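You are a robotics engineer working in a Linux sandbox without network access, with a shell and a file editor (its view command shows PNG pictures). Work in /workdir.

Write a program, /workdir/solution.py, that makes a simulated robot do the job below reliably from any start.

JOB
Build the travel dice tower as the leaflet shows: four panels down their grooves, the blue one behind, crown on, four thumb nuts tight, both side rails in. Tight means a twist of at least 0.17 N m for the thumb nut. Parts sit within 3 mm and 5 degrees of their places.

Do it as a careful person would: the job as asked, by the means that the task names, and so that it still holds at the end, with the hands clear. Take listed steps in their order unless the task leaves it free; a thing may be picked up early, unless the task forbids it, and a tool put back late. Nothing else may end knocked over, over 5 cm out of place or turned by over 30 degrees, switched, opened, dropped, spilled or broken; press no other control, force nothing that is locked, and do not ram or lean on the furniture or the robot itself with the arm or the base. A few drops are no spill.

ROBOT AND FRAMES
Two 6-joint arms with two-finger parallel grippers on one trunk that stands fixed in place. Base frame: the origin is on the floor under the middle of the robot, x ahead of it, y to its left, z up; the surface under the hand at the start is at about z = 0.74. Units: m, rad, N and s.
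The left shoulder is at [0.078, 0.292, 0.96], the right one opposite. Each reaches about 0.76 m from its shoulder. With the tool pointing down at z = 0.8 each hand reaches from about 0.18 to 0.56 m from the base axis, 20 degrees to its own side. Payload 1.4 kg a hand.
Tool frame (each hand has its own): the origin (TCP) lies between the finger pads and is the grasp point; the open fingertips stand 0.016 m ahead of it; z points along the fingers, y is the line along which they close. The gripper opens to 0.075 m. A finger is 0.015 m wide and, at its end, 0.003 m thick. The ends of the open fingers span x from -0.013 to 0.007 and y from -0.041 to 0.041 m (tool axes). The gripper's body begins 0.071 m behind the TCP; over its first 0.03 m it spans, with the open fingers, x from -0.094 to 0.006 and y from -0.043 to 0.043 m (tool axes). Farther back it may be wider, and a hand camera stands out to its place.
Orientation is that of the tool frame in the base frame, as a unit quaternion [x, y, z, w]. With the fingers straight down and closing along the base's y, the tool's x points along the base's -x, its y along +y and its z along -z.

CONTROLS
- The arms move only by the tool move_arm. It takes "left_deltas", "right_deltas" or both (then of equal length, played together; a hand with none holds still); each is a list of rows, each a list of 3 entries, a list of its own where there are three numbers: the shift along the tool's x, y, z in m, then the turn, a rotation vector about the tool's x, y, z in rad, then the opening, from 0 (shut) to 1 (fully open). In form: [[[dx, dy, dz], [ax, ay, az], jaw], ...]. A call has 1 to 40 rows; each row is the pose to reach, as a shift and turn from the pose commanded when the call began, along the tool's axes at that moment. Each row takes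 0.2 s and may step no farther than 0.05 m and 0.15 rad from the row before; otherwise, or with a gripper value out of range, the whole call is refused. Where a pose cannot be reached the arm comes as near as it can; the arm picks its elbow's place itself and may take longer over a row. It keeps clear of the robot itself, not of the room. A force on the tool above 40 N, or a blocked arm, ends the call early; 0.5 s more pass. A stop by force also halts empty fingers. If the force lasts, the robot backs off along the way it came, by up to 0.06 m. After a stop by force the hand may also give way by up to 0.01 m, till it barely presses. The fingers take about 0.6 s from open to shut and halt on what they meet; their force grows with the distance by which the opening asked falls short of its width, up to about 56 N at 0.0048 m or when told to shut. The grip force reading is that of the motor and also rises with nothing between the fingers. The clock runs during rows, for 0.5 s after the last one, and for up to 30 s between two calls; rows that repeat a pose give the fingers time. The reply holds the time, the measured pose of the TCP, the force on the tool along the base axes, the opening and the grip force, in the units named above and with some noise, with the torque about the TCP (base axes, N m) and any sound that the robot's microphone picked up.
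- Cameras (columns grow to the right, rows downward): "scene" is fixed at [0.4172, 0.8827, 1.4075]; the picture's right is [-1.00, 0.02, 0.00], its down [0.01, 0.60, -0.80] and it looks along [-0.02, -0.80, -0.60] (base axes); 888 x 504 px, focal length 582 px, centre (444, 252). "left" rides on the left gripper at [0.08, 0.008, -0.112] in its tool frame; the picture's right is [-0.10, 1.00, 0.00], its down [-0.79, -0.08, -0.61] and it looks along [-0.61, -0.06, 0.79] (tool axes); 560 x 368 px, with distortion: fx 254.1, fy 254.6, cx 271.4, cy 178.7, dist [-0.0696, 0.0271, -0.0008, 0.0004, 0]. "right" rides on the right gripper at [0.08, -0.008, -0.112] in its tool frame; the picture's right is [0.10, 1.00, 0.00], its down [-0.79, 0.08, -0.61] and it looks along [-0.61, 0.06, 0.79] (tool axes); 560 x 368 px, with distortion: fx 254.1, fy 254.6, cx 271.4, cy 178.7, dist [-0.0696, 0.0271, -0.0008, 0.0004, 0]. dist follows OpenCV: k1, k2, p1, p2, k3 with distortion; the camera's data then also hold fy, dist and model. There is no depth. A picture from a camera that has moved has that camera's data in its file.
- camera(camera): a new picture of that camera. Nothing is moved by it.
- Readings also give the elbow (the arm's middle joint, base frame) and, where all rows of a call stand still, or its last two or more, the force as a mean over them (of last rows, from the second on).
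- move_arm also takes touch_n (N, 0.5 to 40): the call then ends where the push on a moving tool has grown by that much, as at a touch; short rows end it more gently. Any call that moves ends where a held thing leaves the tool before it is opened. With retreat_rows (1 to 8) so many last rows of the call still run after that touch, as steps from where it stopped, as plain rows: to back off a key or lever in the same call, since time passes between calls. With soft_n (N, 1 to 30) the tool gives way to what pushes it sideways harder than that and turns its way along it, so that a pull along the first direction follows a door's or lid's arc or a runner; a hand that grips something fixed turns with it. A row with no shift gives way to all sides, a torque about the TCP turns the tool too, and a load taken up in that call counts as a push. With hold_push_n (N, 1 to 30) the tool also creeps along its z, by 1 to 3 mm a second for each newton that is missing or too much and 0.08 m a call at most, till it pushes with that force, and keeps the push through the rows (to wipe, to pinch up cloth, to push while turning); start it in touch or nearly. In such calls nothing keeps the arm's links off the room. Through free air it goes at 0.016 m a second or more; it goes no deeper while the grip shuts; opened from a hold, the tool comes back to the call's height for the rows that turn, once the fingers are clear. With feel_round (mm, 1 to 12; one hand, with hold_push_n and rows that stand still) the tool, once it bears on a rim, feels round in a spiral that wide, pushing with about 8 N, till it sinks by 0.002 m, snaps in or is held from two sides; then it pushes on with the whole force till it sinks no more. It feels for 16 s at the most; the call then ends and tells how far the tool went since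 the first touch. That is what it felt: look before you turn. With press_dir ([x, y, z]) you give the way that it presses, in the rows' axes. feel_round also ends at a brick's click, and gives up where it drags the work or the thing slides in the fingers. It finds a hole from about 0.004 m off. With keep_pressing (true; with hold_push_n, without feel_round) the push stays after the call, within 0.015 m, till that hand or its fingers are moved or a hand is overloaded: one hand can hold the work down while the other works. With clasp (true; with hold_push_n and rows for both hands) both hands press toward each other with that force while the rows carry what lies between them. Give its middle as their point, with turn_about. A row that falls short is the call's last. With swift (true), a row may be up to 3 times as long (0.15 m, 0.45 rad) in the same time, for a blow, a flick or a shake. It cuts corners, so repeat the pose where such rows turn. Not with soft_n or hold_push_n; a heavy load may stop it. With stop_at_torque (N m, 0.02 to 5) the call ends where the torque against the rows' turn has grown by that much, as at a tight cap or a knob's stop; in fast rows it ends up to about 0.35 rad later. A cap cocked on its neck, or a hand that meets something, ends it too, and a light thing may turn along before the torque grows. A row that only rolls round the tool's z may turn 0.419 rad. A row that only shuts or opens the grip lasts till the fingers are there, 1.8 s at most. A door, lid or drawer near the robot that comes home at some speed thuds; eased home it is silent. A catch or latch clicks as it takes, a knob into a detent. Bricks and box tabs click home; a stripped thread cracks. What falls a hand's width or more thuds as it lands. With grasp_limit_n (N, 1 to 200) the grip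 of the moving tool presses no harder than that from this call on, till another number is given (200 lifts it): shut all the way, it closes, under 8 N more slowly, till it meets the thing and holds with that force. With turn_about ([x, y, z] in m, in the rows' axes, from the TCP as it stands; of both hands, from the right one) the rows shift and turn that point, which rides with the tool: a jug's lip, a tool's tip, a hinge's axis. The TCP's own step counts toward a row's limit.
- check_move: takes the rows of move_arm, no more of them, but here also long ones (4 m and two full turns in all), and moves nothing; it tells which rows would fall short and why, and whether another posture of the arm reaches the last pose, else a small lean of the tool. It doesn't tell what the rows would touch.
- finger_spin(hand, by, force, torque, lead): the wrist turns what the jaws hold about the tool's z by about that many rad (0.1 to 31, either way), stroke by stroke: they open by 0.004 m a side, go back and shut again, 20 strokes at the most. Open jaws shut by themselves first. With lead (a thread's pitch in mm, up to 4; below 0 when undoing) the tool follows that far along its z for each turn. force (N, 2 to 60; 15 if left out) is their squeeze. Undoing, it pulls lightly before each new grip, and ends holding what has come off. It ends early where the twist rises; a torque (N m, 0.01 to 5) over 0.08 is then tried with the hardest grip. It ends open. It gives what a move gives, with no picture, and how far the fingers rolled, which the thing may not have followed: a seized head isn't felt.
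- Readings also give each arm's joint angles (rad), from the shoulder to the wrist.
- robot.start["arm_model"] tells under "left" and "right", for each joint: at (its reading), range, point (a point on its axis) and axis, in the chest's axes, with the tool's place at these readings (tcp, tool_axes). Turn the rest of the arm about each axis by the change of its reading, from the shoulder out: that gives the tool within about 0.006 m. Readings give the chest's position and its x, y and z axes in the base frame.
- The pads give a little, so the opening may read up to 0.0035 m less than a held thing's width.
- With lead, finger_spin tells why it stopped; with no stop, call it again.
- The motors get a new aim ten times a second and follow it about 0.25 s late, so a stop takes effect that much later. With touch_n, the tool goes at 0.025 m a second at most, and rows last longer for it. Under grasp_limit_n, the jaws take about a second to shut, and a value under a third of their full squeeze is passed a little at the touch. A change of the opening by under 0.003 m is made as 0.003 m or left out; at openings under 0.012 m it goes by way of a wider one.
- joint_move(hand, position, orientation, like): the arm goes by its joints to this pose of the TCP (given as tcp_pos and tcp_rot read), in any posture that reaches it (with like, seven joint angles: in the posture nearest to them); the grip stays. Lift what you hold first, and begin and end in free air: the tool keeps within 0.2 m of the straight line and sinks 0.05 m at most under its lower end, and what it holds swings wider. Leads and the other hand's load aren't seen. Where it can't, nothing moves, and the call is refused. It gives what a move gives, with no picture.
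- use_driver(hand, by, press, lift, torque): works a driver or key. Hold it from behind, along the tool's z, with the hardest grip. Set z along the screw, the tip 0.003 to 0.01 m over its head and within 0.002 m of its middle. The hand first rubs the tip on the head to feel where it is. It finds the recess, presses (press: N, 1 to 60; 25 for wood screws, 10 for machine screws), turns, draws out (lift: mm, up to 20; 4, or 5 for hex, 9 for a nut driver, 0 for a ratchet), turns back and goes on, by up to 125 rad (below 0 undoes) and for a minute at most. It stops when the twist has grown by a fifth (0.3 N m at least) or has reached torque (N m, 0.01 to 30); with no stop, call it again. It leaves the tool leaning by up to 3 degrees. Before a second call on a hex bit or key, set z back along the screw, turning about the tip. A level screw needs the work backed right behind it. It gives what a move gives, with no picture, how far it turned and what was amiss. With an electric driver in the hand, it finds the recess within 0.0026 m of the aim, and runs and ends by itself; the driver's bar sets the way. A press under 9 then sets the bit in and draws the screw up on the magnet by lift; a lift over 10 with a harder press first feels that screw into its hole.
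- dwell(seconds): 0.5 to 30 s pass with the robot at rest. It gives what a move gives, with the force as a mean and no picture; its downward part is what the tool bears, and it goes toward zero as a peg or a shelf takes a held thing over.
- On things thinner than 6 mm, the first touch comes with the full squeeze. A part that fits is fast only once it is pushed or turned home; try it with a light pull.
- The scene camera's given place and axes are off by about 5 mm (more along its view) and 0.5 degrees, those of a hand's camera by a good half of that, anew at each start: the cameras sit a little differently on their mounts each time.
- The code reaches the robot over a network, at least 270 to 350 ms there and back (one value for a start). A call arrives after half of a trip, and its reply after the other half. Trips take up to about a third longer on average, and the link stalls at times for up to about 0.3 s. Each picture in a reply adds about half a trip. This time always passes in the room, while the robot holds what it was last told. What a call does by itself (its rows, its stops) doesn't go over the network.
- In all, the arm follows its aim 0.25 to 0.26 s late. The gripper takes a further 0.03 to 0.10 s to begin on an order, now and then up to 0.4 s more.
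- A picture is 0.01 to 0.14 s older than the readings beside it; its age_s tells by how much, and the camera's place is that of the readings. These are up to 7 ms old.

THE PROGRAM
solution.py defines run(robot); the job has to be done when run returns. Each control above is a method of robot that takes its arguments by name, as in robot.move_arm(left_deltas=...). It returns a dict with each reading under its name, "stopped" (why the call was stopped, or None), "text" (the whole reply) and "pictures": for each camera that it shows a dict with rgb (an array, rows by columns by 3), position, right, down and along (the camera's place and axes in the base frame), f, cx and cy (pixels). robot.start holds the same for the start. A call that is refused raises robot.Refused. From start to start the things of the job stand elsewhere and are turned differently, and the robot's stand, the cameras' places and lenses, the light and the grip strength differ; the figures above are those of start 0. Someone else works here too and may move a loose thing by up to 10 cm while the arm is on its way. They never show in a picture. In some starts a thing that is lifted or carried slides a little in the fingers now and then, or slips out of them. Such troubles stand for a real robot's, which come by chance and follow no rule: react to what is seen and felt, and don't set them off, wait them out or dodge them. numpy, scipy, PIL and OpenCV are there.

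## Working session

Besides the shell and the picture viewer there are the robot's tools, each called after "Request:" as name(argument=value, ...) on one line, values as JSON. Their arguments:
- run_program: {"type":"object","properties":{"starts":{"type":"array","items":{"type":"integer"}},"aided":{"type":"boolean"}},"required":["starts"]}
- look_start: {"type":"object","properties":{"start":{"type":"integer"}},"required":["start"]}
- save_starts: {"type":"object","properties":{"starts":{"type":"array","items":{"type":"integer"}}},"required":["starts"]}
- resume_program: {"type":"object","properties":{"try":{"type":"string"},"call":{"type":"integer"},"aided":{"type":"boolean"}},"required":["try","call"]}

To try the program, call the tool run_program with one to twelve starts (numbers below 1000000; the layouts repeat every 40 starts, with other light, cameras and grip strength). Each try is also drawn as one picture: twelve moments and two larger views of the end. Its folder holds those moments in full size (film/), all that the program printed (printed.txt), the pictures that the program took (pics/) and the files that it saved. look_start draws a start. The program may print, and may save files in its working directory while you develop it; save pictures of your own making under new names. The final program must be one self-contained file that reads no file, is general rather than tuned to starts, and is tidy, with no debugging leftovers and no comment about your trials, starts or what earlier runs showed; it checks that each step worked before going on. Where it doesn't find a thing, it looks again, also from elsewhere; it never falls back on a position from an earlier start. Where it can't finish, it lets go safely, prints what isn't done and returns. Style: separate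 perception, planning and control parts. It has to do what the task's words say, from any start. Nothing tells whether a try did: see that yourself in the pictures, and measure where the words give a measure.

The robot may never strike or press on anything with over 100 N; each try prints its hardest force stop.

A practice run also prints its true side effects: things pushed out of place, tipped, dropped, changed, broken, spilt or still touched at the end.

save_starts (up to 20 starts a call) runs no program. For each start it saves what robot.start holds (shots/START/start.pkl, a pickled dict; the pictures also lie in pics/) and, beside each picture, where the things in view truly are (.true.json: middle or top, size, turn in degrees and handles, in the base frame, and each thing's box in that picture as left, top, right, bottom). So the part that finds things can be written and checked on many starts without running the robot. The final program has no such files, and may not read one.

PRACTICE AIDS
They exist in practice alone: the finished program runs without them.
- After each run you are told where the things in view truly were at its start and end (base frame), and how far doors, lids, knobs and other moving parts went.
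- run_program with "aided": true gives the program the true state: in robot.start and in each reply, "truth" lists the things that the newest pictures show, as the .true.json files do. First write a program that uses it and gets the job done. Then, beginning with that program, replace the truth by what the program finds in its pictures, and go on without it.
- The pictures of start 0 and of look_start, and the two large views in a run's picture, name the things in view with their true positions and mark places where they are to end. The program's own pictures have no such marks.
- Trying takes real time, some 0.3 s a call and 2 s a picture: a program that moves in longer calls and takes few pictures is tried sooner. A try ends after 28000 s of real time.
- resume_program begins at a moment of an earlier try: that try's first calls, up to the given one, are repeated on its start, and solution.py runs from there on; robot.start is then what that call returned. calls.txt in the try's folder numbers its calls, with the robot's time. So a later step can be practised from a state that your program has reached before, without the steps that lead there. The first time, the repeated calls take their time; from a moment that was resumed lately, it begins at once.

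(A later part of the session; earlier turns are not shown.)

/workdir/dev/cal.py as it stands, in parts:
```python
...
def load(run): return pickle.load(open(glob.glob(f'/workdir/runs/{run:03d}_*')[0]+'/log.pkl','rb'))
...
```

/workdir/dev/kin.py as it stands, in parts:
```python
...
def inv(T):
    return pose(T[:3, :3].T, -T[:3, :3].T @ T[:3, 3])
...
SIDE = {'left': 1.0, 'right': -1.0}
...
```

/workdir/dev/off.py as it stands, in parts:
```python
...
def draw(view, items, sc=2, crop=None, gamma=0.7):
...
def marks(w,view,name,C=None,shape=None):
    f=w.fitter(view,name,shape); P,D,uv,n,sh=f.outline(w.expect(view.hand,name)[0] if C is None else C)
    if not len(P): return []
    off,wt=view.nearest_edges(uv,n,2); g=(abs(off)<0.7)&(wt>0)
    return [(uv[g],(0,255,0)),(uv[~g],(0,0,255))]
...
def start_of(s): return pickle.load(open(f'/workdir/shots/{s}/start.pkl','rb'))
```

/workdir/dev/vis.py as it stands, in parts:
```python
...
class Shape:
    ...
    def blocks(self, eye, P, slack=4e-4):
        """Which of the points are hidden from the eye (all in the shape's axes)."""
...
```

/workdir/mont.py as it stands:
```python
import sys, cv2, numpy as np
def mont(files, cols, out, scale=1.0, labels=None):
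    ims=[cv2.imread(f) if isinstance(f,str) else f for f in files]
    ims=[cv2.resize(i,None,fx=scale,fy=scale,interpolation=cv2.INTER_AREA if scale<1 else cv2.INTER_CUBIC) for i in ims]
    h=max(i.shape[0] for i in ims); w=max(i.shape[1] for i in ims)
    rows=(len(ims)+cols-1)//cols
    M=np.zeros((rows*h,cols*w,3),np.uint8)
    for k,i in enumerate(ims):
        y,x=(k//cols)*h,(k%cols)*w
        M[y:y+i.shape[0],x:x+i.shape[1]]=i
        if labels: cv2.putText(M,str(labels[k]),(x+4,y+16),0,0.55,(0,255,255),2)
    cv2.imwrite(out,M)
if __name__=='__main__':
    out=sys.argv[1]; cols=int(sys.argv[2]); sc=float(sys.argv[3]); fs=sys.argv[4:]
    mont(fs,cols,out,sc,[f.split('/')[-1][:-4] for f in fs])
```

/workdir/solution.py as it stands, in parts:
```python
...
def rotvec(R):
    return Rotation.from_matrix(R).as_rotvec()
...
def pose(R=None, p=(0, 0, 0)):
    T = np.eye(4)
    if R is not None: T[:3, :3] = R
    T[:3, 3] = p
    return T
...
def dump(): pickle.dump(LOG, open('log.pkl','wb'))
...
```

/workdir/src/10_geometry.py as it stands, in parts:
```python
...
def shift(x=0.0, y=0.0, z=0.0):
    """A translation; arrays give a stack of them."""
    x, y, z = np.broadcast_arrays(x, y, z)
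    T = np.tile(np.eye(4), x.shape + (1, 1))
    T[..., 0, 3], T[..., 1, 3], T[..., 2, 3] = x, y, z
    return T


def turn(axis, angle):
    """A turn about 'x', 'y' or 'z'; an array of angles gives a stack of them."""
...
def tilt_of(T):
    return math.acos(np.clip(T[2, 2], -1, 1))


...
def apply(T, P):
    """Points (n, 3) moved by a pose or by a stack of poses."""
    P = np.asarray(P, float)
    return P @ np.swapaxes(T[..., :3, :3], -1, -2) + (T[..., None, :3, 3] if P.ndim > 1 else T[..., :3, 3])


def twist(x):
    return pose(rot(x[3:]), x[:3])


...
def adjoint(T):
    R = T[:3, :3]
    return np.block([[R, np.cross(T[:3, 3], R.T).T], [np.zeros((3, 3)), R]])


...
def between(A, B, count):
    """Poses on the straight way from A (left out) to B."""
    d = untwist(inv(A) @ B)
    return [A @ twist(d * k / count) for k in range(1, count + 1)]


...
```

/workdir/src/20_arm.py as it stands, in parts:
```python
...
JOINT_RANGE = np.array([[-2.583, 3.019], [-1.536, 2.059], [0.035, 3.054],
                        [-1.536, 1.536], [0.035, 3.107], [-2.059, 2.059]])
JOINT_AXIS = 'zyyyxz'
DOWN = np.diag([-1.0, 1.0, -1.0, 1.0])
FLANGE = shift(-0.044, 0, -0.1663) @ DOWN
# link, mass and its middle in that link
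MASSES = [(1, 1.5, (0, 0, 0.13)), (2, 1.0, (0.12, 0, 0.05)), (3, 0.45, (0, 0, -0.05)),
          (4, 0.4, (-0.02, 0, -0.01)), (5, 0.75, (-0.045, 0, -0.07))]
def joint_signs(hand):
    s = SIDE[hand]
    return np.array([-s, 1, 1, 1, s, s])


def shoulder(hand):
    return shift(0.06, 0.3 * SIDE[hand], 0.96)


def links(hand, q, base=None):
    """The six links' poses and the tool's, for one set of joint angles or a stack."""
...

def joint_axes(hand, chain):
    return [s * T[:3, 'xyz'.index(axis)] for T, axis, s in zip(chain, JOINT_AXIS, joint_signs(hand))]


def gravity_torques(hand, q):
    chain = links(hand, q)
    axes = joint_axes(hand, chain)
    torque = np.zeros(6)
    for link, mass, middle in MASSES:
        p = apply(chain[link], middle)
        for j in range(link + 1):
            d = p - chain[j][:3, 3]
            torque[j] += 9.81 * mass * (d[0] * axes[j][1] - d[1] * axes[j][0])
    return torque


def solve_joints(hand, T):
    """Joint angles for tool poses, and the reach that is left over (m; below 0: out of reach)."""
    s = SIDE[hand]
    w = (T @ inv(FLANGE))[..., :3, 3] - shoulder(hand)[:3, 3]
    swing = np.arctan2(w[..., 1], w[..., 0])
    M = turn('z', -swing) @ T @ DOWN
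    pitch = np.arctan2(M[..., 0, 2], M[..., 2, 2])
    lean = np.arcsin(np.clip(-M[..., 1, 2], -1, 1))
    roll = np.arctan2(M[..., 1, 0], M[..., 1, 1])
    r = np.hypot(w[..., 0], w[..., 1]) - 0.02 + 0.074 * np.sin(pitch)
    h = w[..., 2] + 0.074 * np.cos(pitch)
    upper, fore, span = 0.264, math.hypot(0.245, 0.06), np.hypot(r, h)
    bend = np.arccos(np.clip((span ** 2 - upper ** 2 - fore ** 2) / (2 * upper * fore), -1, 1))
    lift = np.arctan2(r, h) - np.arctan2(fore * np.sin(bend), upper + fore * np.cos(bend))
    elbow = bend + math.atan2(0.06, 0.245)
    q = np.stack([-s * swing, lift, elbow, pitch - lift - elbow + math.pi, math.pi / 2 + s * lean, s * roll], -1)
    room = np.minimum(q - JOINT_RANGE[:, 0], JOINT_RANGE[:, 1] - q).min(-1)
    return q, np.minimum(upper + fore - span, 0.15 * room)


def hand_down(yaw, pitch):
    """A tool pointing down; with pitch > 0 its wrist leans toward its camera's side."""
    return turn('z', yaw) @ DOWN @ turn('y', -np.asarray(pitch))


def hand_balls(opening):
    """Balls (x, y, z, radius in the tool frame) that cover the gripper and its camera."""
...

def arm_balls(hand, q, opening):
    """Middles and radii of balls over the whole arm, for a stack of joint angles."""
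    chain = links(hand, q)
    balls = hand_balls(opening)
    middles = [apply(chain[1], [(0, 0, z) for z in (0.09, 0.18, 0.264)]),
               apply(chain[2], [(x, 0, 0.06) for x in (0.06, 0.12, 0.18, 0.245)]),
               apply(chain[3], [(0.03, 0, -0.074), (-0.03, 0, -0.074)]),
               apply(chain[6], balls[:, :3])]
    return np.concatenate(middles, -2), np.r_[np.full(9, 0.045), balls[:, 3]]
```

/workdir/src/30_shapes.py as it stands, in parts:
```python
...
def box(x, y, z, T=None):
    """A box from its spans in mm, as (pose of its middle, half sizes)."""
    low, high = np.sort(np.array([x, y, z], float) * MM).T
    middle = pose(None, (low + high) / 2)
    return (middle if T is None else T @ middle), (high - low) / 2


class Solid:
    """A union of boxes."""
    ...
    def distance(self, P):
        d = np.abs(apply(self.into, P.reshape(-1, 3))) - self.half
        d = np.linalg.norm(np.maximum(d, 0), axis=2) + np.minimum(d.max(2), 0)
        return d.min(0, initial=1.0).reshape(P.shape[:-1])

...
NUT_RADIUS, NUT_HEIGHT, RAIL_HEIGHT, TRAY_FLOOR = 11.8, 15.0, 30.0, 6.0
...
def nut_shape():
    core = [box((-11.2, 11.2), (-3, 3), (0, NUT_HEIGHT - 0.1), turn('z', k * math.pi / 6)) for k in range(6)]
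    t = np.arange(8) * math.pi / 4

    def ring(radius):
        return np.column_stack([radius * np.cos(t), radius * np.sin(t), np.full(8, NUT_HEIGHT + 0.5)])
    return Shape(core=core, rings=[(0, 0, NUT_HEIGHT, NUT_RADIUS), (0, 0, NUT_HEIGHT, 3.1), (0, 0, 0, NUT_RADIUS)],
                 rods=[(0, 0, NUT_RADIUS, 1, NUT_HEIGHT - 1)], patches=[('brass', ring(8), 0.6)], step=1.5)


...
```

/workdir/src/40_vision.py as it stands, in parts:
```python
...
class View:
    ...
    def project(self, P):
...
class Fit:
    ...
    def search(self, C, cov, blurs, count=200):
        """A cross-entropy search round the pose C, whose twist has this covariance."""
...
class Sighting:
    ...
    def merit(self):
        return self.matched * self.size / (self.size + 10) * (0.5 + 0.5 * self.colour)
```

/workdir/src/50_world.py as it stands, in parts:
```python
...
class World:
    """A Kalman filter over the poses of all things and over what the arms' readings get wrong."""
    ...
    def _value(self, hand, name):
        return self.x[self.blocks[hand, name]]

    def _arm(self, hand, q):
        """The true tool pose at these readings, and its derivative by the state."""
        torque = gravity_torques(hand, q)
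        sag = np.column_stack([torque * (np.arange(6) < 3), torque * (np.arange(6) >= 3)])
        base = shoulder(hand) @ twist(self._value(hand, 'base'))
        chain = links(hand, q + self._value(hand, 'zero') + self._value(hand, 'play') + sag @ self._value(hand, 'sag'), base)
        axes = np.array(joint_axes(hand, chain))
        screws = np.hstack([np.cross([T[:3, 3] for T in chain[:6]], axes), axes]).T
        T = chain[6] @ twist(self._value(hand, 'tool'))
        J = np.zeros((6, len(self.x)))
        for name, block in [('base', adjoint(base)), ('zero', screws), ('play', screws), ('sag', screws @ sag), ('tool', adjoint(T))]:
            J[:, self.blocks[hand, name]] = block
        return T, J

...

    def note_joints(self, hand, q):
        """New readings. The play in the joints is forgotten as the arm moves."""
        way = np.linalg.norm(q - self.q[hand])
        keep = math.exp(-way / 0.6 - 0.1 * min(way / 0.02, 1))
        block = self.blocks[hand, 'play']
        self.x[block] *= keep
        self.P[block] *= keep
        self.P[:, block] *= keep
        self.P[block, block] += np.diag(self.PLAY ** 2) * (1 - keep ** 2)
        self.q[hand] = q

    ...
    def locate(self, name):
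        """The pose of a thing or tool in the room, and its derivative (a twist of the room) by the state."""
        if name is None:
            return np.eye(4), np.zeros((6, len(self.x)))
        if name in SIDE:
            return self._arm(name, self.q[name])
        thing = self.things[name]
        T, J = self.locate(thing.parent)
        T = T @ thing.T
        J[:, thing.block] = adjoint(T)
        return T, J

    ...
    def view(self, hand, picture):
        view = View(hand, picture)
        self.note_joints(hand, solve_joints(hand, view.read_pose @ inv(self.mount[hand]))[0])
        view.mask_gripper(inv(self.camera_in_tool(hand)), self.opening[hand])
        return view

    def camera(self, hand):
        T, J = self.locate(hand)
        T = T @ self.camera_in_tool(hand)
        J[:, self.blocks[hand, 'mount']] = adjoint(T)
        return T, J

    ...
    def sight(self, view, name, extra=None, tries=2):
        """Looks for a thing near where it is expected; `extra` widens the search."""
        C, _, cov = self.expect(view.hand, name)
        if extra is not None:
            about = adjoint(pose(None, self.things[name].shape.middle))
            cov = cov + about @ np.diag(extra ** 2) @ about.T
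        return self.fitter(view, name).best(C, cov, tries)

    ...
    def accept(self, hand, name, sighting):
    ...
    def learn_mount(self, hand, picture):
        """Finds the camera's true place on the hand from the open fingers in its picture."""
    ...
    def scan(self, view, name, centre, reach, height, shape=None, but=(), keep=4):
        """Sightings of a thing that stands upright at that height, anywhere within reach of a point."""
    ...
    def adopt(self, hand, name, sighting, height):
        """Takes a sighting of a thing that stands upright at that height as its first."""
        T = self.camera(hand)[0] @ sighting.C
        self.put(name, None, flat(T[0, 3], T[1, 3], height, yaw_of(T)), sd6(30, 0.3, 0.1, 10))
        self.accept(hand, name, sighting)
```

View /workdir/v/m.png

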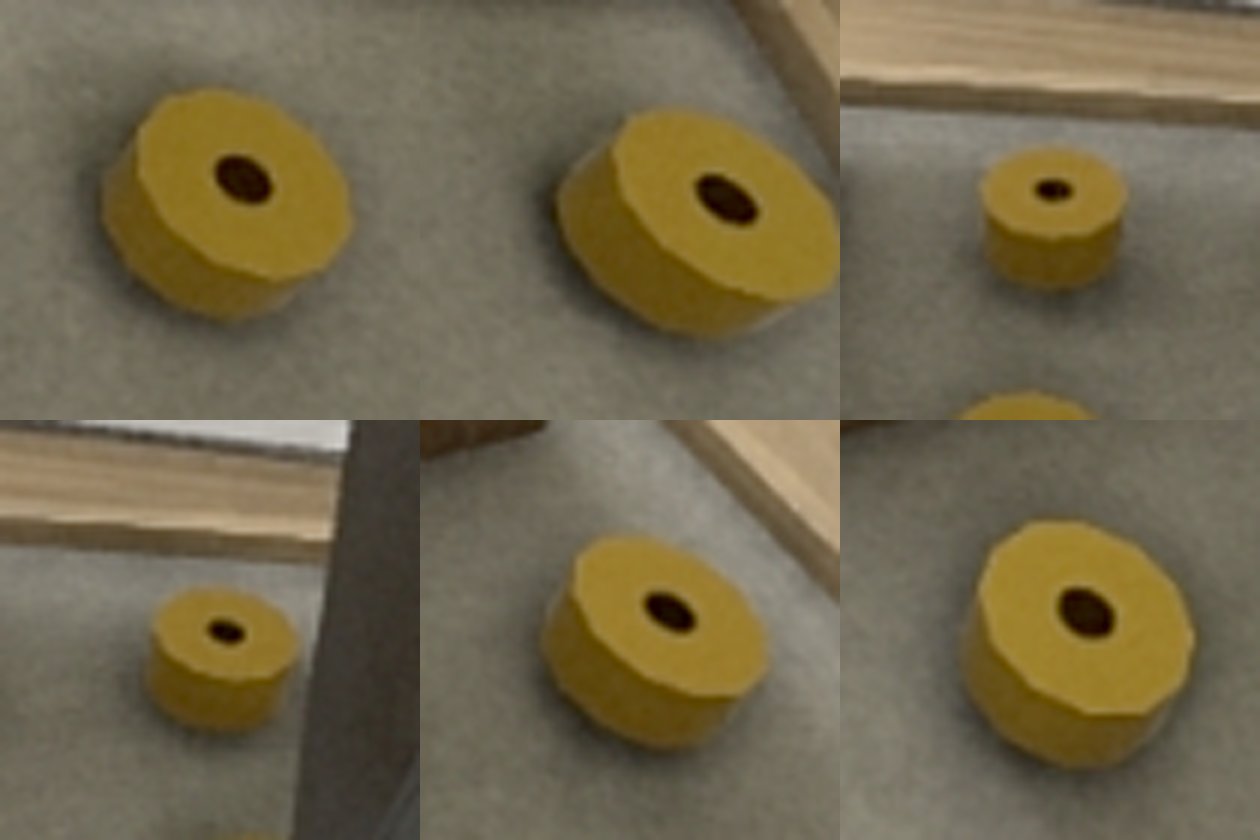

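```bash
cd /workdir/dev && cat > t6.py <<'E'
exec(open('/workdir/dev/off.py').read())
L=pickle.load(open('/workdir/runs/005_start11/log.pkl','rb'))
st=start_of(11); w=World(st); print([w.learn_mount(h,st['pictures'][h]) for h in SIDE])
ims=[]
v=w.view('right',L[10]['pic']); F=w.scan(v,'tray',(.35,-.3),.15,TABLE); print([f.merit() for f in F]); w.adopt('right','tray',F[0],TABLE)
F=w.scan(v,'crown',(.35,-.3),.15,TABLE+.006); print([f.merit() for f in F]); w.adopt('right','crown',F[0],TABLE+.006)
for i in (8,9,6,7):
    v=w.view('right',L[i]['pic'])
    for n in ('tray','crown'):
        s=w.sight(v,n); print(i,n,s and s.merit()); 
        if s and s.merit()>.4: w.accept('right',n,s)
    F=w.scan(v,'nut 1',(.38,-.38),.1,TABLE+.006,keep=4)
    for f in F[:2]:
        T=w.camera('right')[0]@f.C; print('  nut',f.merit(),f.matched,T[:3,3],np.degrees(tilt_of(T)))
        u,vv=v.project(f.C[:3,3]).astype(int)
        ims.append(draw(v,marks(w,v,'nut 1',f.C),6,(u-32,vv-28,u+32,vv+36)))
mont(ims,4,'/workdir/v/m.png')
E
python t6.py
```

```text
[True, True]
[np.float64(0.6399518137367829), np.float64(0.6302268891096235), np.float64(0.6197649750431442), np.float64(0.3866256972700472)]
[np.float64(0.8983859625837457), np.float64(0.8961091408987102), np.float64(0.8961075864912095), np.float64(0.24085131752616942)]
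8 tray 0.6248724525286363
8 crown 0.8576479007256407
  nut 0.6575598490134867 0.7902414578056323 [ 0.425 -0.39   0.746] 0.007454202319370544
  nut 0.6479828626506006 0.7795267346959286 [ 0.425 -0.39   0.746] 0.04785543946537154
9 tray 0.31725045526534423
9 crown 0.9263824066063107
  nut 0.727251835755821 0.851359834345687 [ 0.426 -0.389  0.747] 0.21985163175540384
  nut 0.7045996503423544 0.7925823605264968 [ 0.357 -0.344  0.748] 0.1708229347985976
6 tray 0.562728735746835
6 crown 0.9157578713525416
  nut 0.7518500675327017 0.856048700337057 [ 0.354 -0.344  0.748] 0.2193319029203544
  nut 0.7177892646422135 0.8098881498991345 [ 0.413 -0.336  0.747] 0.22860364792059037
7 tray 0.8378784819472608
7 crown 0.49782811033726
  nut 0.7529902257695077 0.838907793419127 [ 0.366 -0.401  0.747] 0.1765601874163825
  nut 0.7072539581390994 0.8102094957310594 [ 0.414 -0.335  0.746] 0.03974257670983452Traceback (most recent call last):
  File "/workdir/dev/t6.py", line 17, in <module>
    mont(ims,4,'/workdir/v/m.png')
    ~~~~^^^^^^^^^^^^^^^^^^^^^^^^^^
  File "/workdir/mont.py", line 4, in mont
    ims=[cv2.resize(i,None,fx=scale,fy=scale,interpolation=cv2.INTER_AREA if scale<1 else cv2.INTER_CUBIC) for i in ims]
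         ~~~~~~~~~~^^^^^^^^^^^^^^^^^^^^^^^^^^^^^^^^^^^^^^^^^^^^^^^^^^^^^^^^^^^^^^^^^^^^^^^^^^^^^^^^^^^^^^^
cv2.error: OpenCV(4.12.0) /io/opencv/modules/imgproc/src/resize.cpp:4208: error: (-215:Assertion failed) !ssize.empty() in function 'resize'
```

View /workdir/v/m.png

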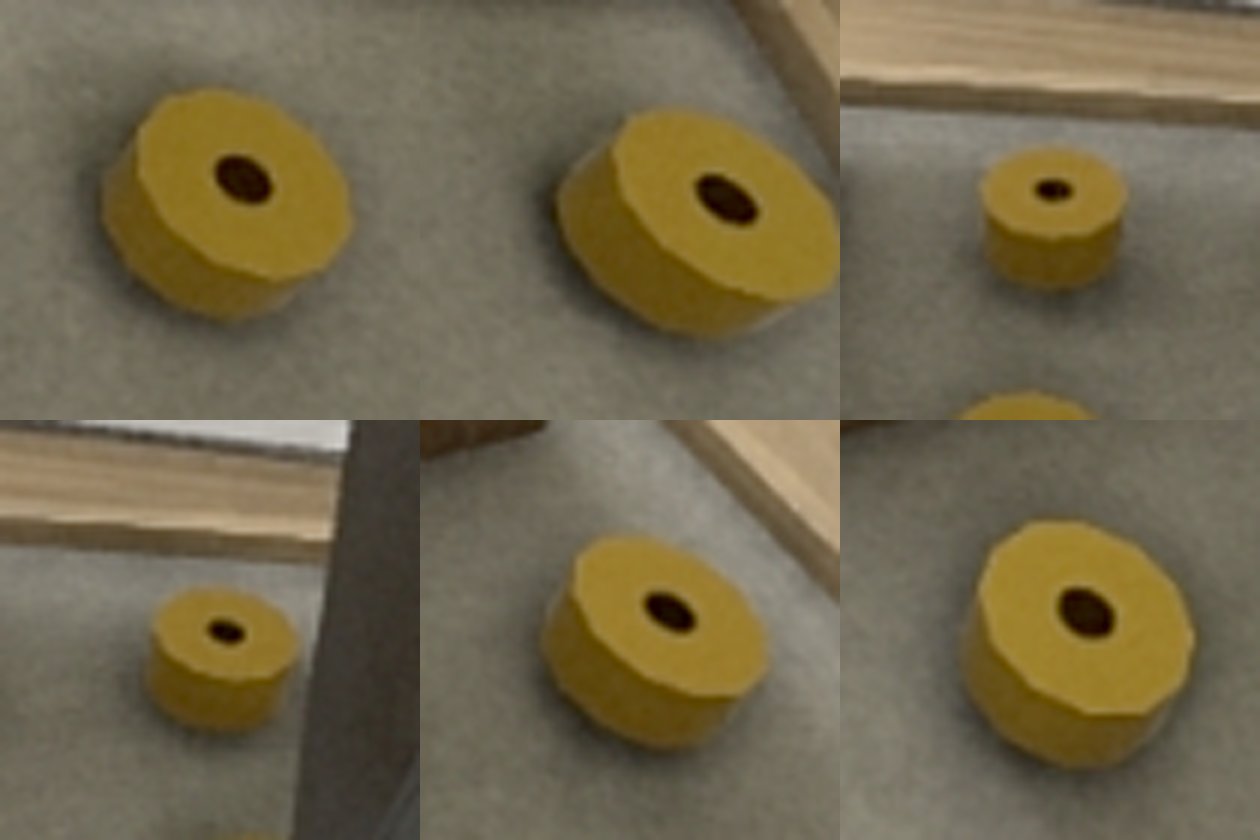

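```bash
cd /workdir/dev && sed -i 's/(u-32,vv-28,u+32,vv+36)/(max(0,u-32),max(0,vv-28),u+32,vv+36)/' t6.py && python t6.py >/dev/null
```

```text
(no output)
```

View /workdir/v/m.png

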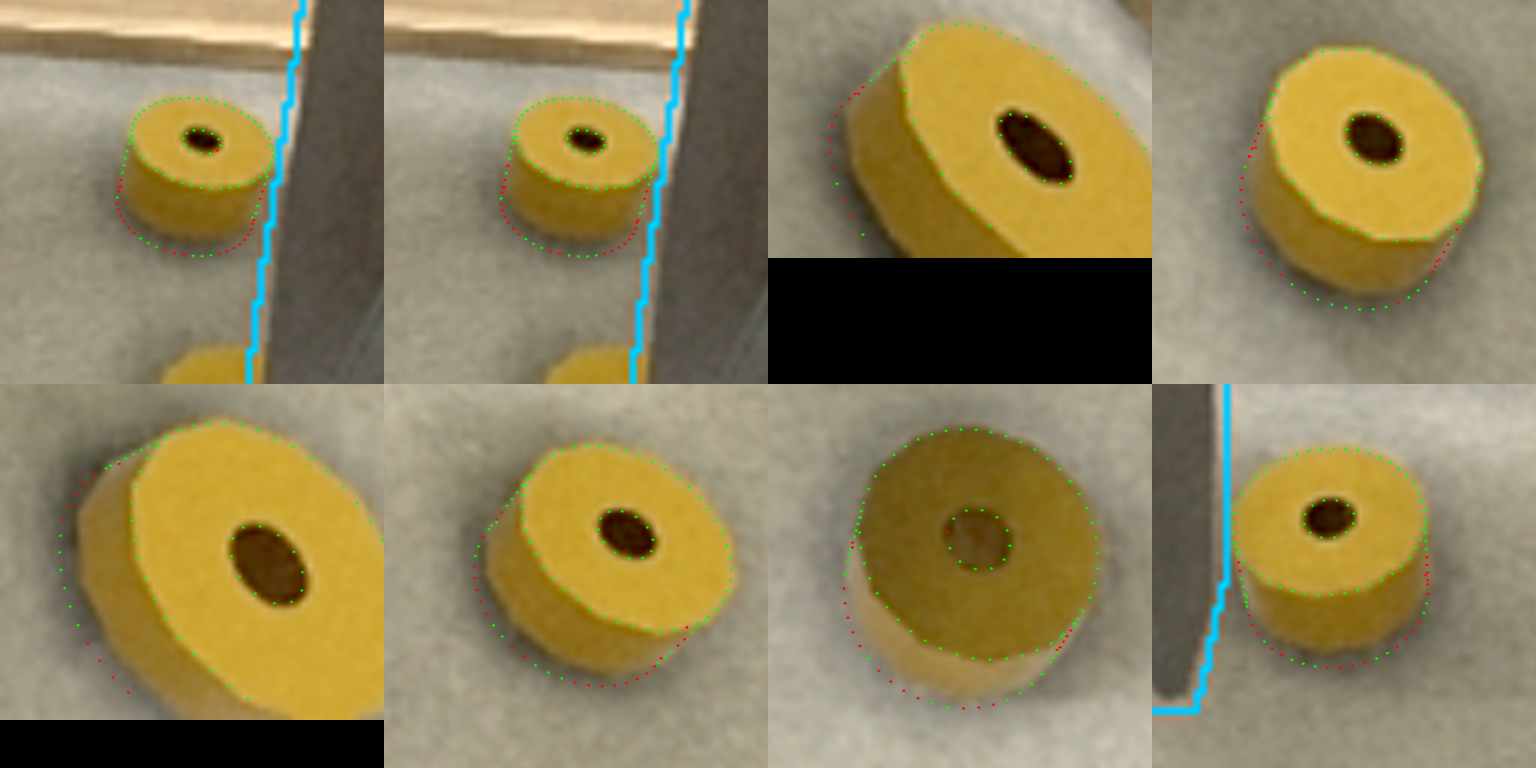

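```bash
cd /workdir && python - <<'E'
import re
def sub(f,a,b,n=1):
    s=open(f).read(); assert a in s,(f,a); open(f,'w').write(s.replace(a,b,n))
f='src/20_arm.py'
sub(f,'''def joint_axes(hand, chain):
    return [s * T[:3, 'xyz'.index(axis)] for T, axis, s in zip(chain, JOINT_AXIS, joint_signs(hand))]


def gravity_torques(hand, q):
    chain = links(hand, q)
    axes = joint_axes(hand, chain)
    torque = np.zeros(6)
    for link, mass, middle in MASSES:
        p = apply(chain[link], middle)
        for j in range(link + 1):
            d = p - chain[j][:3, 3]
            torque[j] += 9.81 * mass * (d[0] * axes[j][1] - d[1] * axes[j][0])
    return torque
''','''def joint_axes(hand, chain):
    return [s * T[..., :3, 'xyz'.index(axis)] for T, axis, s in zip(chain, JOINT_AXIS, joint_signs(hand))]


def gravity_torques(hand, q):
    chain = links(hand, q)
    axes = joint_axes(hand, chain)
    torque = np.zeros(np.shape(q))
    for link, mass, middle in MASSES:
        p = apply(chain[link], middle)
        for j in range(1, link + 1):
            d = p - chain[j][..., :3, 3]
            torque[..., j] += 9.81 * mass * (d[..., 0] * axes[j][..., 1] - d[..., 1] * axes[j][..., 0])
    return torque
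''')
s=open(f).read(); i=s.index('def arm_balls'); s=s[:i]+'''def arm_balls(chain, tool_balls):
    """Middles and radii of balls over the whole arm, for a stack of link poses."""
    middles = [apply(chain[1], [(0, 0, z) for z in (0.12, 0.19, 0.264)]),
               apply(chain[2], [(x, 0, 0.06) for x in (0.06, 0.12, 0.18, 0.245)]),
               apply(chain[3], [(0.03, 0, -0.074), (-0.03, 0, -0.074)]),
               apply(chain[6], tool_balls[:, :3])]
    return np.concatenate(middles, -2), np.r_[np.full(9, 0.045), tool_balls[:, 3]]
'''
open(f,'w').write(s)
f='src/30_shapes.py'
sub(f,'''    core = [box((-11.2, 11.2), (-3, 3), (0, NUT_HEIGHT - 0.1), turn('z', k * math.pi / 6)) for k in range(6)]''','''    core = [box((-11.2, 11.2), (-3, 3), (3, NUT_HEIGHT - 0.1), turn('z', k * math.pi / 6)) for k in range(6)]''')
sub(f,'''(0, 0, 0, NUT_RADIUS)],
                 rods=[(0, 0, NUT_RADIUS, 1, NUT_HEIGHT - 1)]''','''(0, 0, 2.9, NUT_RADIUS)],
                 rods=[(0, 0, NUT_RADIUS, 4, NUT_HEIGHT - 1)]''')
f='src/50_world.py'
s=open(f).read(); i=s.index('    def _arm(self'); j=s.index('    def note_joints')
s=s[:i]+'''    def _joint_errors(self, hand, q):
        return (self._value(hand, 'zero') + self._value(hand, 'play')
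                + gravity_torques(hand, q) * np.repeat(self._value(hand, 'sag'), 3))

    def chain(self, hand, q):
        """The true poses of the links and the tool at these joint readings."""
        chain = links(hand, q + self._joint_errors(hand, q), shoulder(hand) @ twist(self._value(hand, 'base')))
        return chain[:6] + [chain[6] @ twist(self._value(hand, 'tool'))]

    def joints_for(self, hand, T):
        """The joint readings at which the tool truly has these poses, and the reach left over."""
        base = shoulder(hand) @ twist(self._value(hand, 'base'))
        q, slack = solve_joints(hand, shoulder(hand) @ inv(base) @ T @ inv(twist(self._value(hand, 'tool'))))
        q = q - self._joint_errors(hand, q - self._value(hand, 'zero'))
        return q, np.minimum(slack, slack_of(q))

    def _arm(self, hand):
        """The true tool pose, and its derivative by the state."""
        chain, torque = self.chain(hand, self.q[hand]), gravity_torques(hand, self.q[hand])
        sag = np.column_stack([torque * (np.arange(6) < 3), torque * (np.arange(6) >= 3)])
        axes = np.array(joint_axes(hand, chain))
        screws = np.hstack([np.cross([T[:3, 3] for T in chain[:6]], axes), axes]).T
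        J = np.zeros((6, len(self.x)))
        for name, block in [('base', adjoint(shoulder(hand))), ('zero', screws), ('play', screws),
                            ('sag', screws @ sag), ('tool', adjoint(chain[6]))]:
            J[:, self.blocks[hand, name]] = block
        return chain[6], J

    def camera_in_tool(self, hand):
        return self.mount[hand] @ twist(self._value(hand, 'mount'))

'''+s[j:]
s=s.replace("return self._arm(name, self.q[name])","return self._arm(name)")
open(f,'w').write(s)
f='src/20_arm.py'
sub(f,'''    upper, fore, span = 0.264, math.hypot(0.245, 0.06), np.hypot(r, h)
    bend = np.arccos(np.clip((span ** 2 - upper ** 2 - fore ** 2) / (2 * upper * fore), -1, 1))
    lift = np.arctan2(r, h) - np.arctan2(fore * np.sin(bend), upper + fore * np.cos(bend))
    elbow = bend + math.atan2(0.06, 0.245)
''','''    bend = np.arccos(np.clip((r * r + h * h - UPPER_ARM ** 2 - FOREARM ** 2) / (2 * UPPER_ARM * FOREARM), -1, 1))
    lift = np.arctan2(r, h) - np.arctan2(FOREARM * np.sin(bend), UPPER_ARM + FOREARM * np.cos(bend))
    elbow = bend + STRAIGHT_ELBOW
''')
sub(f,'''    room = np.minimum(q - JOINT_RANGE[:, 0], JOINT_RANGE[:, 1] - q).min(-1)
    return q, np.minimum(upper + fore - span, 0.15 * room)
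''','''    return q, np.minimum(UPPER_ARM + FOREARM - np.hypot(r, h), slack_of(q))
''')
sub(f,'''def solve_joints(hand, T):''','''def slack_of(q):
    """How much farther the arm could go (m) before it is stretched out or a joint is at its end."""
    span = np.sqrt(UPPER_ARM ** 2 + FOREARM ** 2 + 2 * UPPER_ARM * FOREARM * np.cos(q[..., 2] - STRAIGHT_ELBOW))
    room = np.minimum(q - JOINT_RANGE[:, 0], JOINT_RANGE[:, 1] - q).min(-1)
    return np.minimum(UPPER_ARM + FOREARM - span, 0.15 * room)


def solve_joints(hand, T):''')
sub(f,"JOINT_AXIS = 'zyyyxz'\n","JOINT_AXIS = 'zyyyxz'\nUPPER_ARM, FOREARM, STRAIGHT_ELBOW = 0.264, math.hypot(0.245, 0.06), math.atan2(0.06, 0.245)\n")
E
cd dev && python t6.py 2>&1 | tail -12; cat /workdir/runs/005_start11/printed.txt | head -30; cat /workdir/runs/005_start11/calls.txt | head -12; python -c "
import pickle
L=pickle.load(open('/workdir/runs/005_start11/log.pkl','rb')); print(L[0]['r']['text']); print({k:v for k,v in L[0]['pic'].items() if k!='rgb'})"
```

```text
9 tray 0.3252515341620107
9 crown 0.9219767850601489
  nut 0.8259342571890596 0.9325006524832081 [ 0.36  -0.373  0.746] 0.3639899026211878
  nut 0.8156335811637314 0.9340378559645399 [ 0.419 -0.365  0.745] 0.17539560635548862
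6 tray 0.608507976583617
6 crown 0.9284838380155028
  nut 0.8197208785582984 0.926961529147486 [ 0.415 -0.358  0.746] 0.1635591744115317
  nut 0.8005867078071552 0.9016761089489287 [ 0.425 -0.415  0.745] 0.16602175401706948
7 tray 0.8995435587445596
7 crown 0.7183047421269803
  nut 0.8742995692747076 0.9758953156487752 [ 0.361 -0.428  0.747] 0.22921616050797616
  nut 0.8281634386475452 0.9251572249536479 [ 0.354 -0.371  0.746] 0.03796987841625179
0 right [0.535, -0.16, 0.94] 0 0.6 (array([-0.1, -2.2, -1.2]), array([0.11, 0.08, 0.03]))
1 right [0.535, -0.27, 0.94] 0 0.6 (array([-0.9, -1.8, -3.7]), array([-0.18,  0.44, -0.18]))
2 right [0.535, -0.38, 0.94] 0 0.6 (array([-0.4,  0.5,  0.1]), array([-0.22, -0.28, -0.07]))
3 right [0.48, -0.38, 0.86] 0 0.55 (array([-0.2,  1.6, -1.2]), array([-0.03,  0.41,  0.11]))
4 right [0.48, -0.27, 0.86] 0 0.55 (array([ 1.1,  1.5, -3.2]), array([-0.09,  0.19,  0.33]))
5 right [0.48, -0.16, 0.86] 0 0.55 (array([-0.4,  0.2,  0.4]), array([0.13, 0.08, 0.39]))
6 right [0.4, -0.26, 0.8] 0 0.0 (array([ 0.3, -0.6,  1.5]), array([-0.11, -0.11,  0.11]))
7 right [0.38, -0.385, 0.79] 0 0.0 (array([-0.5, -0.3,  0.2]), array([-0.34,  0.34, -0.11]))
8 right [0.31, -0.37, 0.81] 0 0.1 (array([-0.5,  0.8,  1.3]), array([-0.35,  0.23,  0.21]))
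9 right [0.3, -0.33, 0.82] 1.2 0.3 (array([ 0.3, -1.7, -0.8]), array([-0.31, -0.01, -0.11]))
10 right [0.3, -0.25, 0.95] 0.3 0.0 (array([-2. , -0.6, -1.6]), array([-0.02,  0.11,  0.06]))
11 right [0.33, -0.12, 0.95] 1.2 0.0 (array([ -2.2, -29.8,   0.9]), array([-0.44, -0.16, -9.42]))
12 left [0.33, 0.03, 0.95] -0.6 0 (array([-0.9,  1. ,  2.3]), array([-0.11,  0.03,  0.08]))
13 left [0.385, -0.005, 0.94] 0.37 0 (array([-0.3, -0.2,  1.4]), array([-0.18, -0.27, -0.47]))
skip left [0.385, -0.005, 0.94] -0.4 0.05 (0.009171683235924322, np.float64(-0.007830501720107685))
skip left [0.385, -0.005, 0.94] -1.2 0 (0.001005121097971906, np.float64(-0.17268819411341174))
14 left [0.37, -0.005, 0.94] -2.0 0 (array([ 0.9,  0.7, -2.6]), array([0.45, 0.15, 0.  ]))
15 left [0.34, -0.02, 0.94] -2.6 0 (array([ 1.4,  0.5, -1.5]), array([0.16, 0.28, 0.54]))
16 left [0.3, -0.04, 0.94] -1.2 0 (array([1.2, 1.1, 1.4]), array([-0.35,  0.1 , -0.21]))
17 left [0.28, -0.045, 0.94] 0.37 0 (array([-2. ,  0.6, -0.8]), array([ 0.18,  0.27, -0.22]))
18 left [0.27, -0.05, 0.82] 0.37 0 (array([12.1, -2.7, 48.1]), array([-0.64, -4.67, -0.45]))
19 left [0.27, -0.05, 0.82] 0.37 0.3 (array([10.2, -0.2, 18.4]), array([ 0.13, -3.28, -0.29]))
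20 left [0.27, -0.05, 0.9] 0.37 0.3 (array([ 2.2,  1.3, -2. ]), array([ 0.5 , -0.26, -0.27]))
21 left [0.27, -0.05, 0.96] 0.37 0.1 (array([-0.1,  1.2,  0.9]), array([-0.21, -0.26,  0.03]))
22 left [0.33, 0.24, 0.95] 0 0 (array([ 0.4, -0.5, -1.7]), array([0.34, 0.11, 0.  ]))
23 left [0.33, 0.24, 0.93] 1.5 0 (array([ 0.4, -0.1, -0.5]), array([ 0.08, -0.08, -0.24]))
24 left [0.33, 0.24, 0.93] -1.5 0 (array([-1.2,  0.6, -0.2]), array([0.  , 0.  , 0.16]))
1 2.3 s move_arm
2 3.6 s dwell
3 3.9 s camera
4 5.6 s move_arm
5 6.9 s dwell
6 7.2 s camera
7 8.9 s move_arm
8 10.2 s dwell
9 10.5 s camera
10 12.1 s move_arm
11 13.3 s dwell
12 13.6 s camera
clock: 3.6
left_tcp_pos: [0.2723, 0.0208, 0.9806]
left_tcp_rot: [0.001, 1.0, 0.0, 0.002]
left_force: [0.7, -0.3, -0.9]
left_mean force: [-0.2, -0.13, 0.31]
left_ft_torque: [0.0, 0.03, 0.0]
left_grip_width: 0.0751
left_grip_force: 0.0
left_joint angles: [0.829, 0.417, 0.0, 1.316, 1.407, 1.573, 0.827]
left_elbow: [0.146, 0.206, 1.2009]
right_tcp_pos: [0.5349, -0.1622, 0.9388]
right_tcp_rot: [0.0, 0.956, 0.001, 0.295]
right_force: [-0.2, -0.7, 0.2]
right_mean force: [-0.22, -0.31, 0.23]
right_ft_torque: [-0.01, 0.07, -0.04]
right_grip_width: 0.0751
right_grip_force: 0.0
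right_joint angles: [0.318, 0.508, 0.0, 1.414, 0.644, 1.745, 0.265]
right_elbow: [0.2009, -0.2538, 1.1908]
chest position: [0.0, -0.0, 0.96]
chest axes: [[1.0, 0.0, 0.0], [0.0, 1.0, 0.0], [0.0, 0.0, 1.0]]
head pan, tilt: [-0.152, 1.124]
{'position': array([ 0.4058, -0.1703,  0.9861]), 'right': array([-0.0806,  0.9954, -0.0519]), 'down': array([0.3049, 0.0741, 0.9495]), 'along': array([ 0.949 ,  0.0607, -0.3095]), 'f': 254.1, 'cx': 271.4, 'cy': 178.7, 'fy': 254.6, 'dist': array([-0.0696,  0.0271, -0.0008,  0.0004,  0.    ]), 'model': 'radial', 'age_s': 0.05}
```

```bash
cd /workdir && cat > dev/x2.py <<'E'
def run(robot):
    import pickle
    r=robot.start; out=[]
    from scipy.spatial.transform import Rotation
    cur={h:pose(Rotation.from_quat(r[h+'_tcp_rot']).as_matrix(), r[h+'_tcp_pos']) for h in SIDE}
    def row(h,T):
        D=inv(cur[h])@T; return [D[:3,3].tolist(),rotvec(D[:3,:3]).tolist(),1.0]
    P=shift(.27,-.42,1.0)@hand_down(0,.1)
    robot.move_arm(right_deltas=[row('right',T)for T in between(cur['right'],P,14)]); cur['right']=P
    first=True
    for y in (.3,.15,0.0):
      for z in (.78,.82,.86,.9,.94):
        for yaw in (0,-1.57,1.2,-2.6):
            Ts=[shift(x,y,z)@hand_down(yaw,0) for x in np.arange(.36,.13,-.01)]
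            if solve_joints('left',Ts[0])[1]<0: continue
            a=robot.check_move(left_deltas=[row('left',T) for T in Ts])
            if first: print(a); first=False
            out.append((y,z,yaw,Ts,a['text']))
    for o in out[::5]: print(o[:3],o[4][:600])
    pickle.dump(out,open('chk.pkl','wb'))
E
cat src/10*.py src/20*.py dev/x2.py > solution.py
```

```text
(no output)
```

Request:
run_program(starts=[0], aided=true)

```text
start 0: the program ran to its end; ended at 22 s after 56 calls; force stops 0; side effects: none; picture: runs/009_start0/film.png
truly, at the start (base frame, m): tower frame middle [0.443, 0.12, 0.827], turned -27.0 degrees; short yellow panel middle [0.378, 0.462, 0.798], turned -92.0 degrees; clear panel middle [0.399, 0.346, 0.815], turned -92.0 degrees; blue panel middle [0.488, 0.459, 0.815], turned -92.0 degrees; tall red panel middle [0.459, 0.344, 0.814], turned -92.0 degrees; square crown middle [0.489, -0.121, 0.752], turned -95.0 degrees; side rail middle [0.398, -0.239, 0.761], turned 59.0 degrees; side rail middle [0.399, -0.102, 0.761], turned -95.0 degrees; thumb nut middle [0.526, -0.232, 0.753], turned 72.0 degrees; thumb nut middle [0.515, -0.279, 0.753], turned -95.0 degrees; thumb nut middle [0.462, -0.218, 0.753], turned -95.0 degrees; thumb nut middle [0.466, -0.288, 0.753], turned 173.0 degrees; fittings tray middle [0.463, -0.171, 0.746], turned -95.0 degrees; panel stand middle [0.431, 0.403, 0.753], turned -92.0 degrees
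truly, at the end (base frame, m): tower frame middle [0.443, 0.12, 0.827], turned -27.0 degrees; short yellow panel middle [0.378, 0.462, 0.798], turned -92.0 degrees; clear panel middle [0.399, 0.346, 0.815], turned -92.0 degrees; blue panel middle [0.488, 0.459, 0.815], turned -92.0 degrees; tall red panel middle [0.459, 0.344, 0.814], turned -92.0 degrees; square crown middle [0.489, -0.121, 0.752], turned -95.0 degrees; side rail middle [0.398, -0.239, 0.761], turned 59.0 degrees; side rail middle [0.399, -0.102, 0.761], turned -95.0 degrees; thumb nut middle [0.526, -0.232, 0.753], turned 72.0 degrees; thumb nut middle [0.515, -0.279, 0.753], turned -95.0 degrees; thumb nut middle [0.462, -0.218, 0.753], turned -95.0 degrees; thumb nut middle [0.466, -0.288, 0.753], turned 173.0 degrees; panel stand middle [0.431, 0.403, 0.753], turned -92.0 degrees; fittings tray middle [0.463, -0.171, 0.746], turned -95.0 degrees
0.746, 0.761]}, {'name': 'thumb nut', 'centre': [0.462, -0.218, 0.753], 'size': [0.024, 0.024, 0.015], 'yaw': -95.0, 'tilt': 0, 'foot_top_z': [0.746, 0.761]}, {'name': 'thumb nut', 'centre': [0.466, -0.288, 0.753], 'size': [0.024, 0.024, 0.015], 'yaw': 173.0, 'tilt': 0, 'foot_top_z': [0.746, 0.761]}, {'name': 'panel stand', 'centre': [0.431, 0.403, 0.753], 'size': [0.23, 0.17, 0.026], 'yaw': -92.0, 'tilt': 0, 'foot_top_z': [0.74, 0.766]}, {'name': 'fittings tray', 'centre': [0.463, -0.171, 0.746], 'size': [0.28, 0.215, 0.013], 'yaw': -95.0, 'tilt': 0, 'foot_top_z': [0.74, 0.753]}], 'pictures': {}}
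(0.3, 0.78, 0) left hand would fall short: row 18, 19, 20, 21, 22, 23 (row 18: the arm would meet the robot's body; short by 0.012 m and 0.0 rad; no clear posture reaches the last pose from here)
(0.3, 0.82, 1.2) left hand would fall short: row 16, 17, 18, 19, 20, 21, 22, 23 (row 16: the arm would meet the robot's body; short by 0.009 m and 0.0 rad; no clear posture reaches the last pose from here)
(0.3, 0.9, -1.57) left hand would fall short: row 19, 20, 21, 22, 23 (row 19: the arm would meet the robot's body; short by 0.011 m and 0.0 rad; no clear posture reaches the last pose from here)
(0.15, 0.78, 0) left hand would fall short: row 21, 22, 23 (row 21: the arm would meet the robot's body; short by 0.011 m and 0.0 rad; no clear posture reaches the last pose from here)
(0.15, 0.82, -1.57) left hand would fall short: row 16, 17, 18, 19, 20, 21, 22, 23 (row 16: the arm would meet the robot's body; short by 0.01 m and 0.0 rad; no clear posture reaches the last pose from here)
(0.15, 0.86, 1.2) left hand would fall short: row 17, 18, 19, 20, 21, 22, 23 (row 17: the arm would meet the robot's body; short by 0.006 m and 0.0 rad; no clear posture reaches the last pose from here)
(0.15, 0.9, -2.6) every row is in reach
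(0.0, 0.78, 0) left hand would fall short: row 21, 22, 23 (row 21: the arm would meet the robot's body; short by 0.011 m and 0.0 rad; no clear posture reaches the last pose from here)
(0.0, 0.82, -1.57) left hand would fall short: row 16, 17, 18, 19, 20, 21, 22, 23 (row 16: the arm would meet the robot's body; short by 0.01 m and 0.0 rad; no clear posture reaches the last pose from here)
(0.0, 0.86, 1.2) left hand would fall short: row 11, 12, 13, 14, 15, 16, 17, 18, 19, 20, 21, 22, 23 (row 11: joint 6 at its end (1 is at the shoulder); short by 0.006 m and 0.0 rad; no clear posture reaches the last pose from here)
(0.0, 0.9, -2.6) every row is in reach
```

```bash
cd /workdir/dev && cat > t7.py <<'E'
exec(open('/workdir/dev/off.py').read()); import re
for y,z,yaw,Ts,t in pickle.load(open('/workdir/runs/009_start0/chk.pkl','rb')):
    m=re.search(r'\(row (\d+): ([^;]*); short by ([\d.]+)',t)
    if not m: print(y,z,yaw,'ok'); continue
    T=shift(float(m[3]))@Ts[int(m[1])-1]
    P,r=arm_balls(links('left',solve_joints('left',T)[0]),hand_balls(.075))
    for top in (.87,):
        d=Solid([box((-200,170),(-400,400),(820,top*1000))]).distance(P)-r
    k=d.argmin()
    print(y,z,yaw,m[2][:30],'x=%.3f'%T[0,3],'gap %.3f'%d[k],P[k],r[k])
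E
python t7.py
```

```text
0.3 0.78 0 the arm would meet the robot's x=0.202 gap -0.001 [0.114 0.3   0.902] 0.033
0.3 0.78 -1.57 the arm would meet the robot's x=0.227 gap -0.008 [0.176 0.298 0.835] 0.014
0.3 0.78 1.2 the arm would meet the robot's x=0.224 gap -0.007 [0.177 0.321 0.835] 0.014
0.3 0.82 0 the arm would meet the robot's x=0.229 gap 0.039 [0.141 0.3   0.942] 0.033
0.3 0.82 -1.57 the arm would meet the robot's x=0.220 gap -0.009 [0.169 0.298 0.875] 0.014
0.3 0.82 1.2 the arm would meet the robot's x=0.219 gap -0.009 [0.172 0.321 0.875] 0.014
0.3 0.86 0 the arm would meet the robot's x=0.227 gap 0.051 [0.225 0.26  0.857] 0.004
0.3 0.86 -1.57 the arm would meet the robot's x=0.208 gap -0.007 [0.167 0.302 0.857] 0.004
0.3 0.86 1.2 the arm would meet the robot's x=0.206 gap -0.006 [0.168 0.313 0.857] 0.004
0.3 0.9 0 the arm would meet the robot's x=0.214 gap 0.043 [0.213 0.261 0.887] 0.003
0.3 0.9 -1.57 the arm would meet the robot's x=0.191 gap 0.014 [0.151 0.301 0.887] 0.003
0.3 0.9 1.2 the arm would meet the robot's x=0.186 gap 0.014 [0.149 0.313 0.887] 0.003
0.3 0.94 0 the arm would meet the robot's x=0.171 gap 0.054 [0.17  0.261 0.927] 0.003
0.3 0.94 -1.57 the arm would meet the robot's x=0.178 gap 0.054 [0.138 0.301 0.927] 0.003
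0.3 0.94 1.2 the arm would meet the robot's x=0.178 gap 0.054 [0.141 0.313 0.927] 0.003
0.15 0.78 0 the arm would meet the robot's x=0.171 gap -0.011 [0.173 0.098 0.835] 0.014
0.15 0.78 -1.57 the arm would meet the robot's x=0.229 gap -0.006 [0.178 0.148 0.835] 0.014
0.15 0.78 1.2 the arm would meet the robot's x=0.224 gap -0.007 [0.177 0.171 0.835] 0.014
0.15 0.78 -2.6 the arm would meet the robot's x=0.277 gap 0.007 [0.198 0.134 0.87 ] 0.021
0.15 0.82 0 the arm would meet the robot's x=0.171 gap -0.008 [0.173 0.202 0.875] 0.014
0.15 0.82 -1.57 the arm would meet the robot's x=0.220 gap -0.009 [0.169 0.148 0.875] 0.014
0.15 0.82 1.2 the arm would meet the robot's x=0.219 gap -0.009 [0.172 0.171 0.875] 0.014
0.15 0.82 -2.6 the arm would meet the robot's x=0.242 gap -0.006 [0.175 0.168 0.875] 0.013000000000000001
0.15 0.86 0 the arm would meet the robot's x=0.171 gap -0.005 [0.169 0.11  0.857] 0.004
0.15 0.86 -1.57 the arm would meet the robot's x=0.208 gap -0.007 [0.167 0.152 0.857] 0.004
0.15 0.86 1.2 the arm would meet the robot's x=0.206 gap -0.006 [0.168 0.163 0.857] 0.004
0.15 0.86 -2.6 the arm would meet the robot's x=0.201 gap -0.004 [0.165 0.178 0.872] 0.006
0.15 0.9 0 ok
0.15 0.9 -1.57 ok
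0.15 0.9 1.2 ok
0.15 0.9 -2.6 ok
0.15 0.94 0 ok
0.15 0.94 -1.57 ok
0.15 0.94 1.2 ok
0.15 0.94 -2.6 ok
0.0 0.78 0 the arm would meet the robot's x=0.171 gap -0.011 [ 0.173 -0.052  0.835] 0.014
0.0 0.78 -1.57 the arm would meet the robot's x=0.229 gap -0.006 [ 0.178 -0.002  0.835] 0.014
0.0 0.78 1.2 joint 6 at its end (1 is at th x=0.266 gap 0.035 [0.219 0.021 0.835] 0.014
0.0 0.78 -2.6 the arm would meet the robot's x=0.277 gap 0.007 [ 0.198 -0.016  0.87 ] 0.021
0.0 0.82 0 the arm would meet the robot's x=0.171 gap -0.008 [0.173 0.051 0.875] 0.014
0.0 0.82 -1.57 the arm would meet the robot's x=0.220 gap -0.009 [ 0.169 -0.002  0.875] 0.014
0.0 0.82 1.2 joint 6 at its end (1 is at th x=0.266 gap 0.035 [0.219 0.021 0.875] 0.014
0.0 0.82 -2.6 the arm would meet the robot's x=0.242 gap -0.006 [0.175 0.018 0.875] 0.013000000000000001
0.0 0.86 0 the arm would meet the robot's x=0.171 gap -0.005 [ 0.169 -0.04   0.857] 0.004
0.0 0.86 -1.57 the arm would meet the robot's x=0.208 gap -0.007 [0.167 0.002 0.857] 0.004
0.0 0.86 1.2 joint 6 at its end (1 is at th x=0.266 gap 0.049 [0.224 0.016 0.892] 0.009000000000000001
0.0 0.86 -2.6 the arm would meet the robot's x=0.201 gap -0.004 [0.165 0.028 0.872] 0.006
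0.0 0.9 0 ok
0.0 0.9 -1.57 ok
0.0 0.9 1.2 joint 6 at its end (1 is at th x=0.266 gap 0.058 [0.229 0.013 0.887] 0.003
0.0 0.9 -2.6 ok
0.0 0.94 0 ok
0.0 0.94 -1.57 ok
0.0 0.94 1.2 joint 6 at its end (1 is at th x=0.266 gap 0.079 [0.229 0.013 0.927] 0.003
0.0 0.94 -2.6 ok
```

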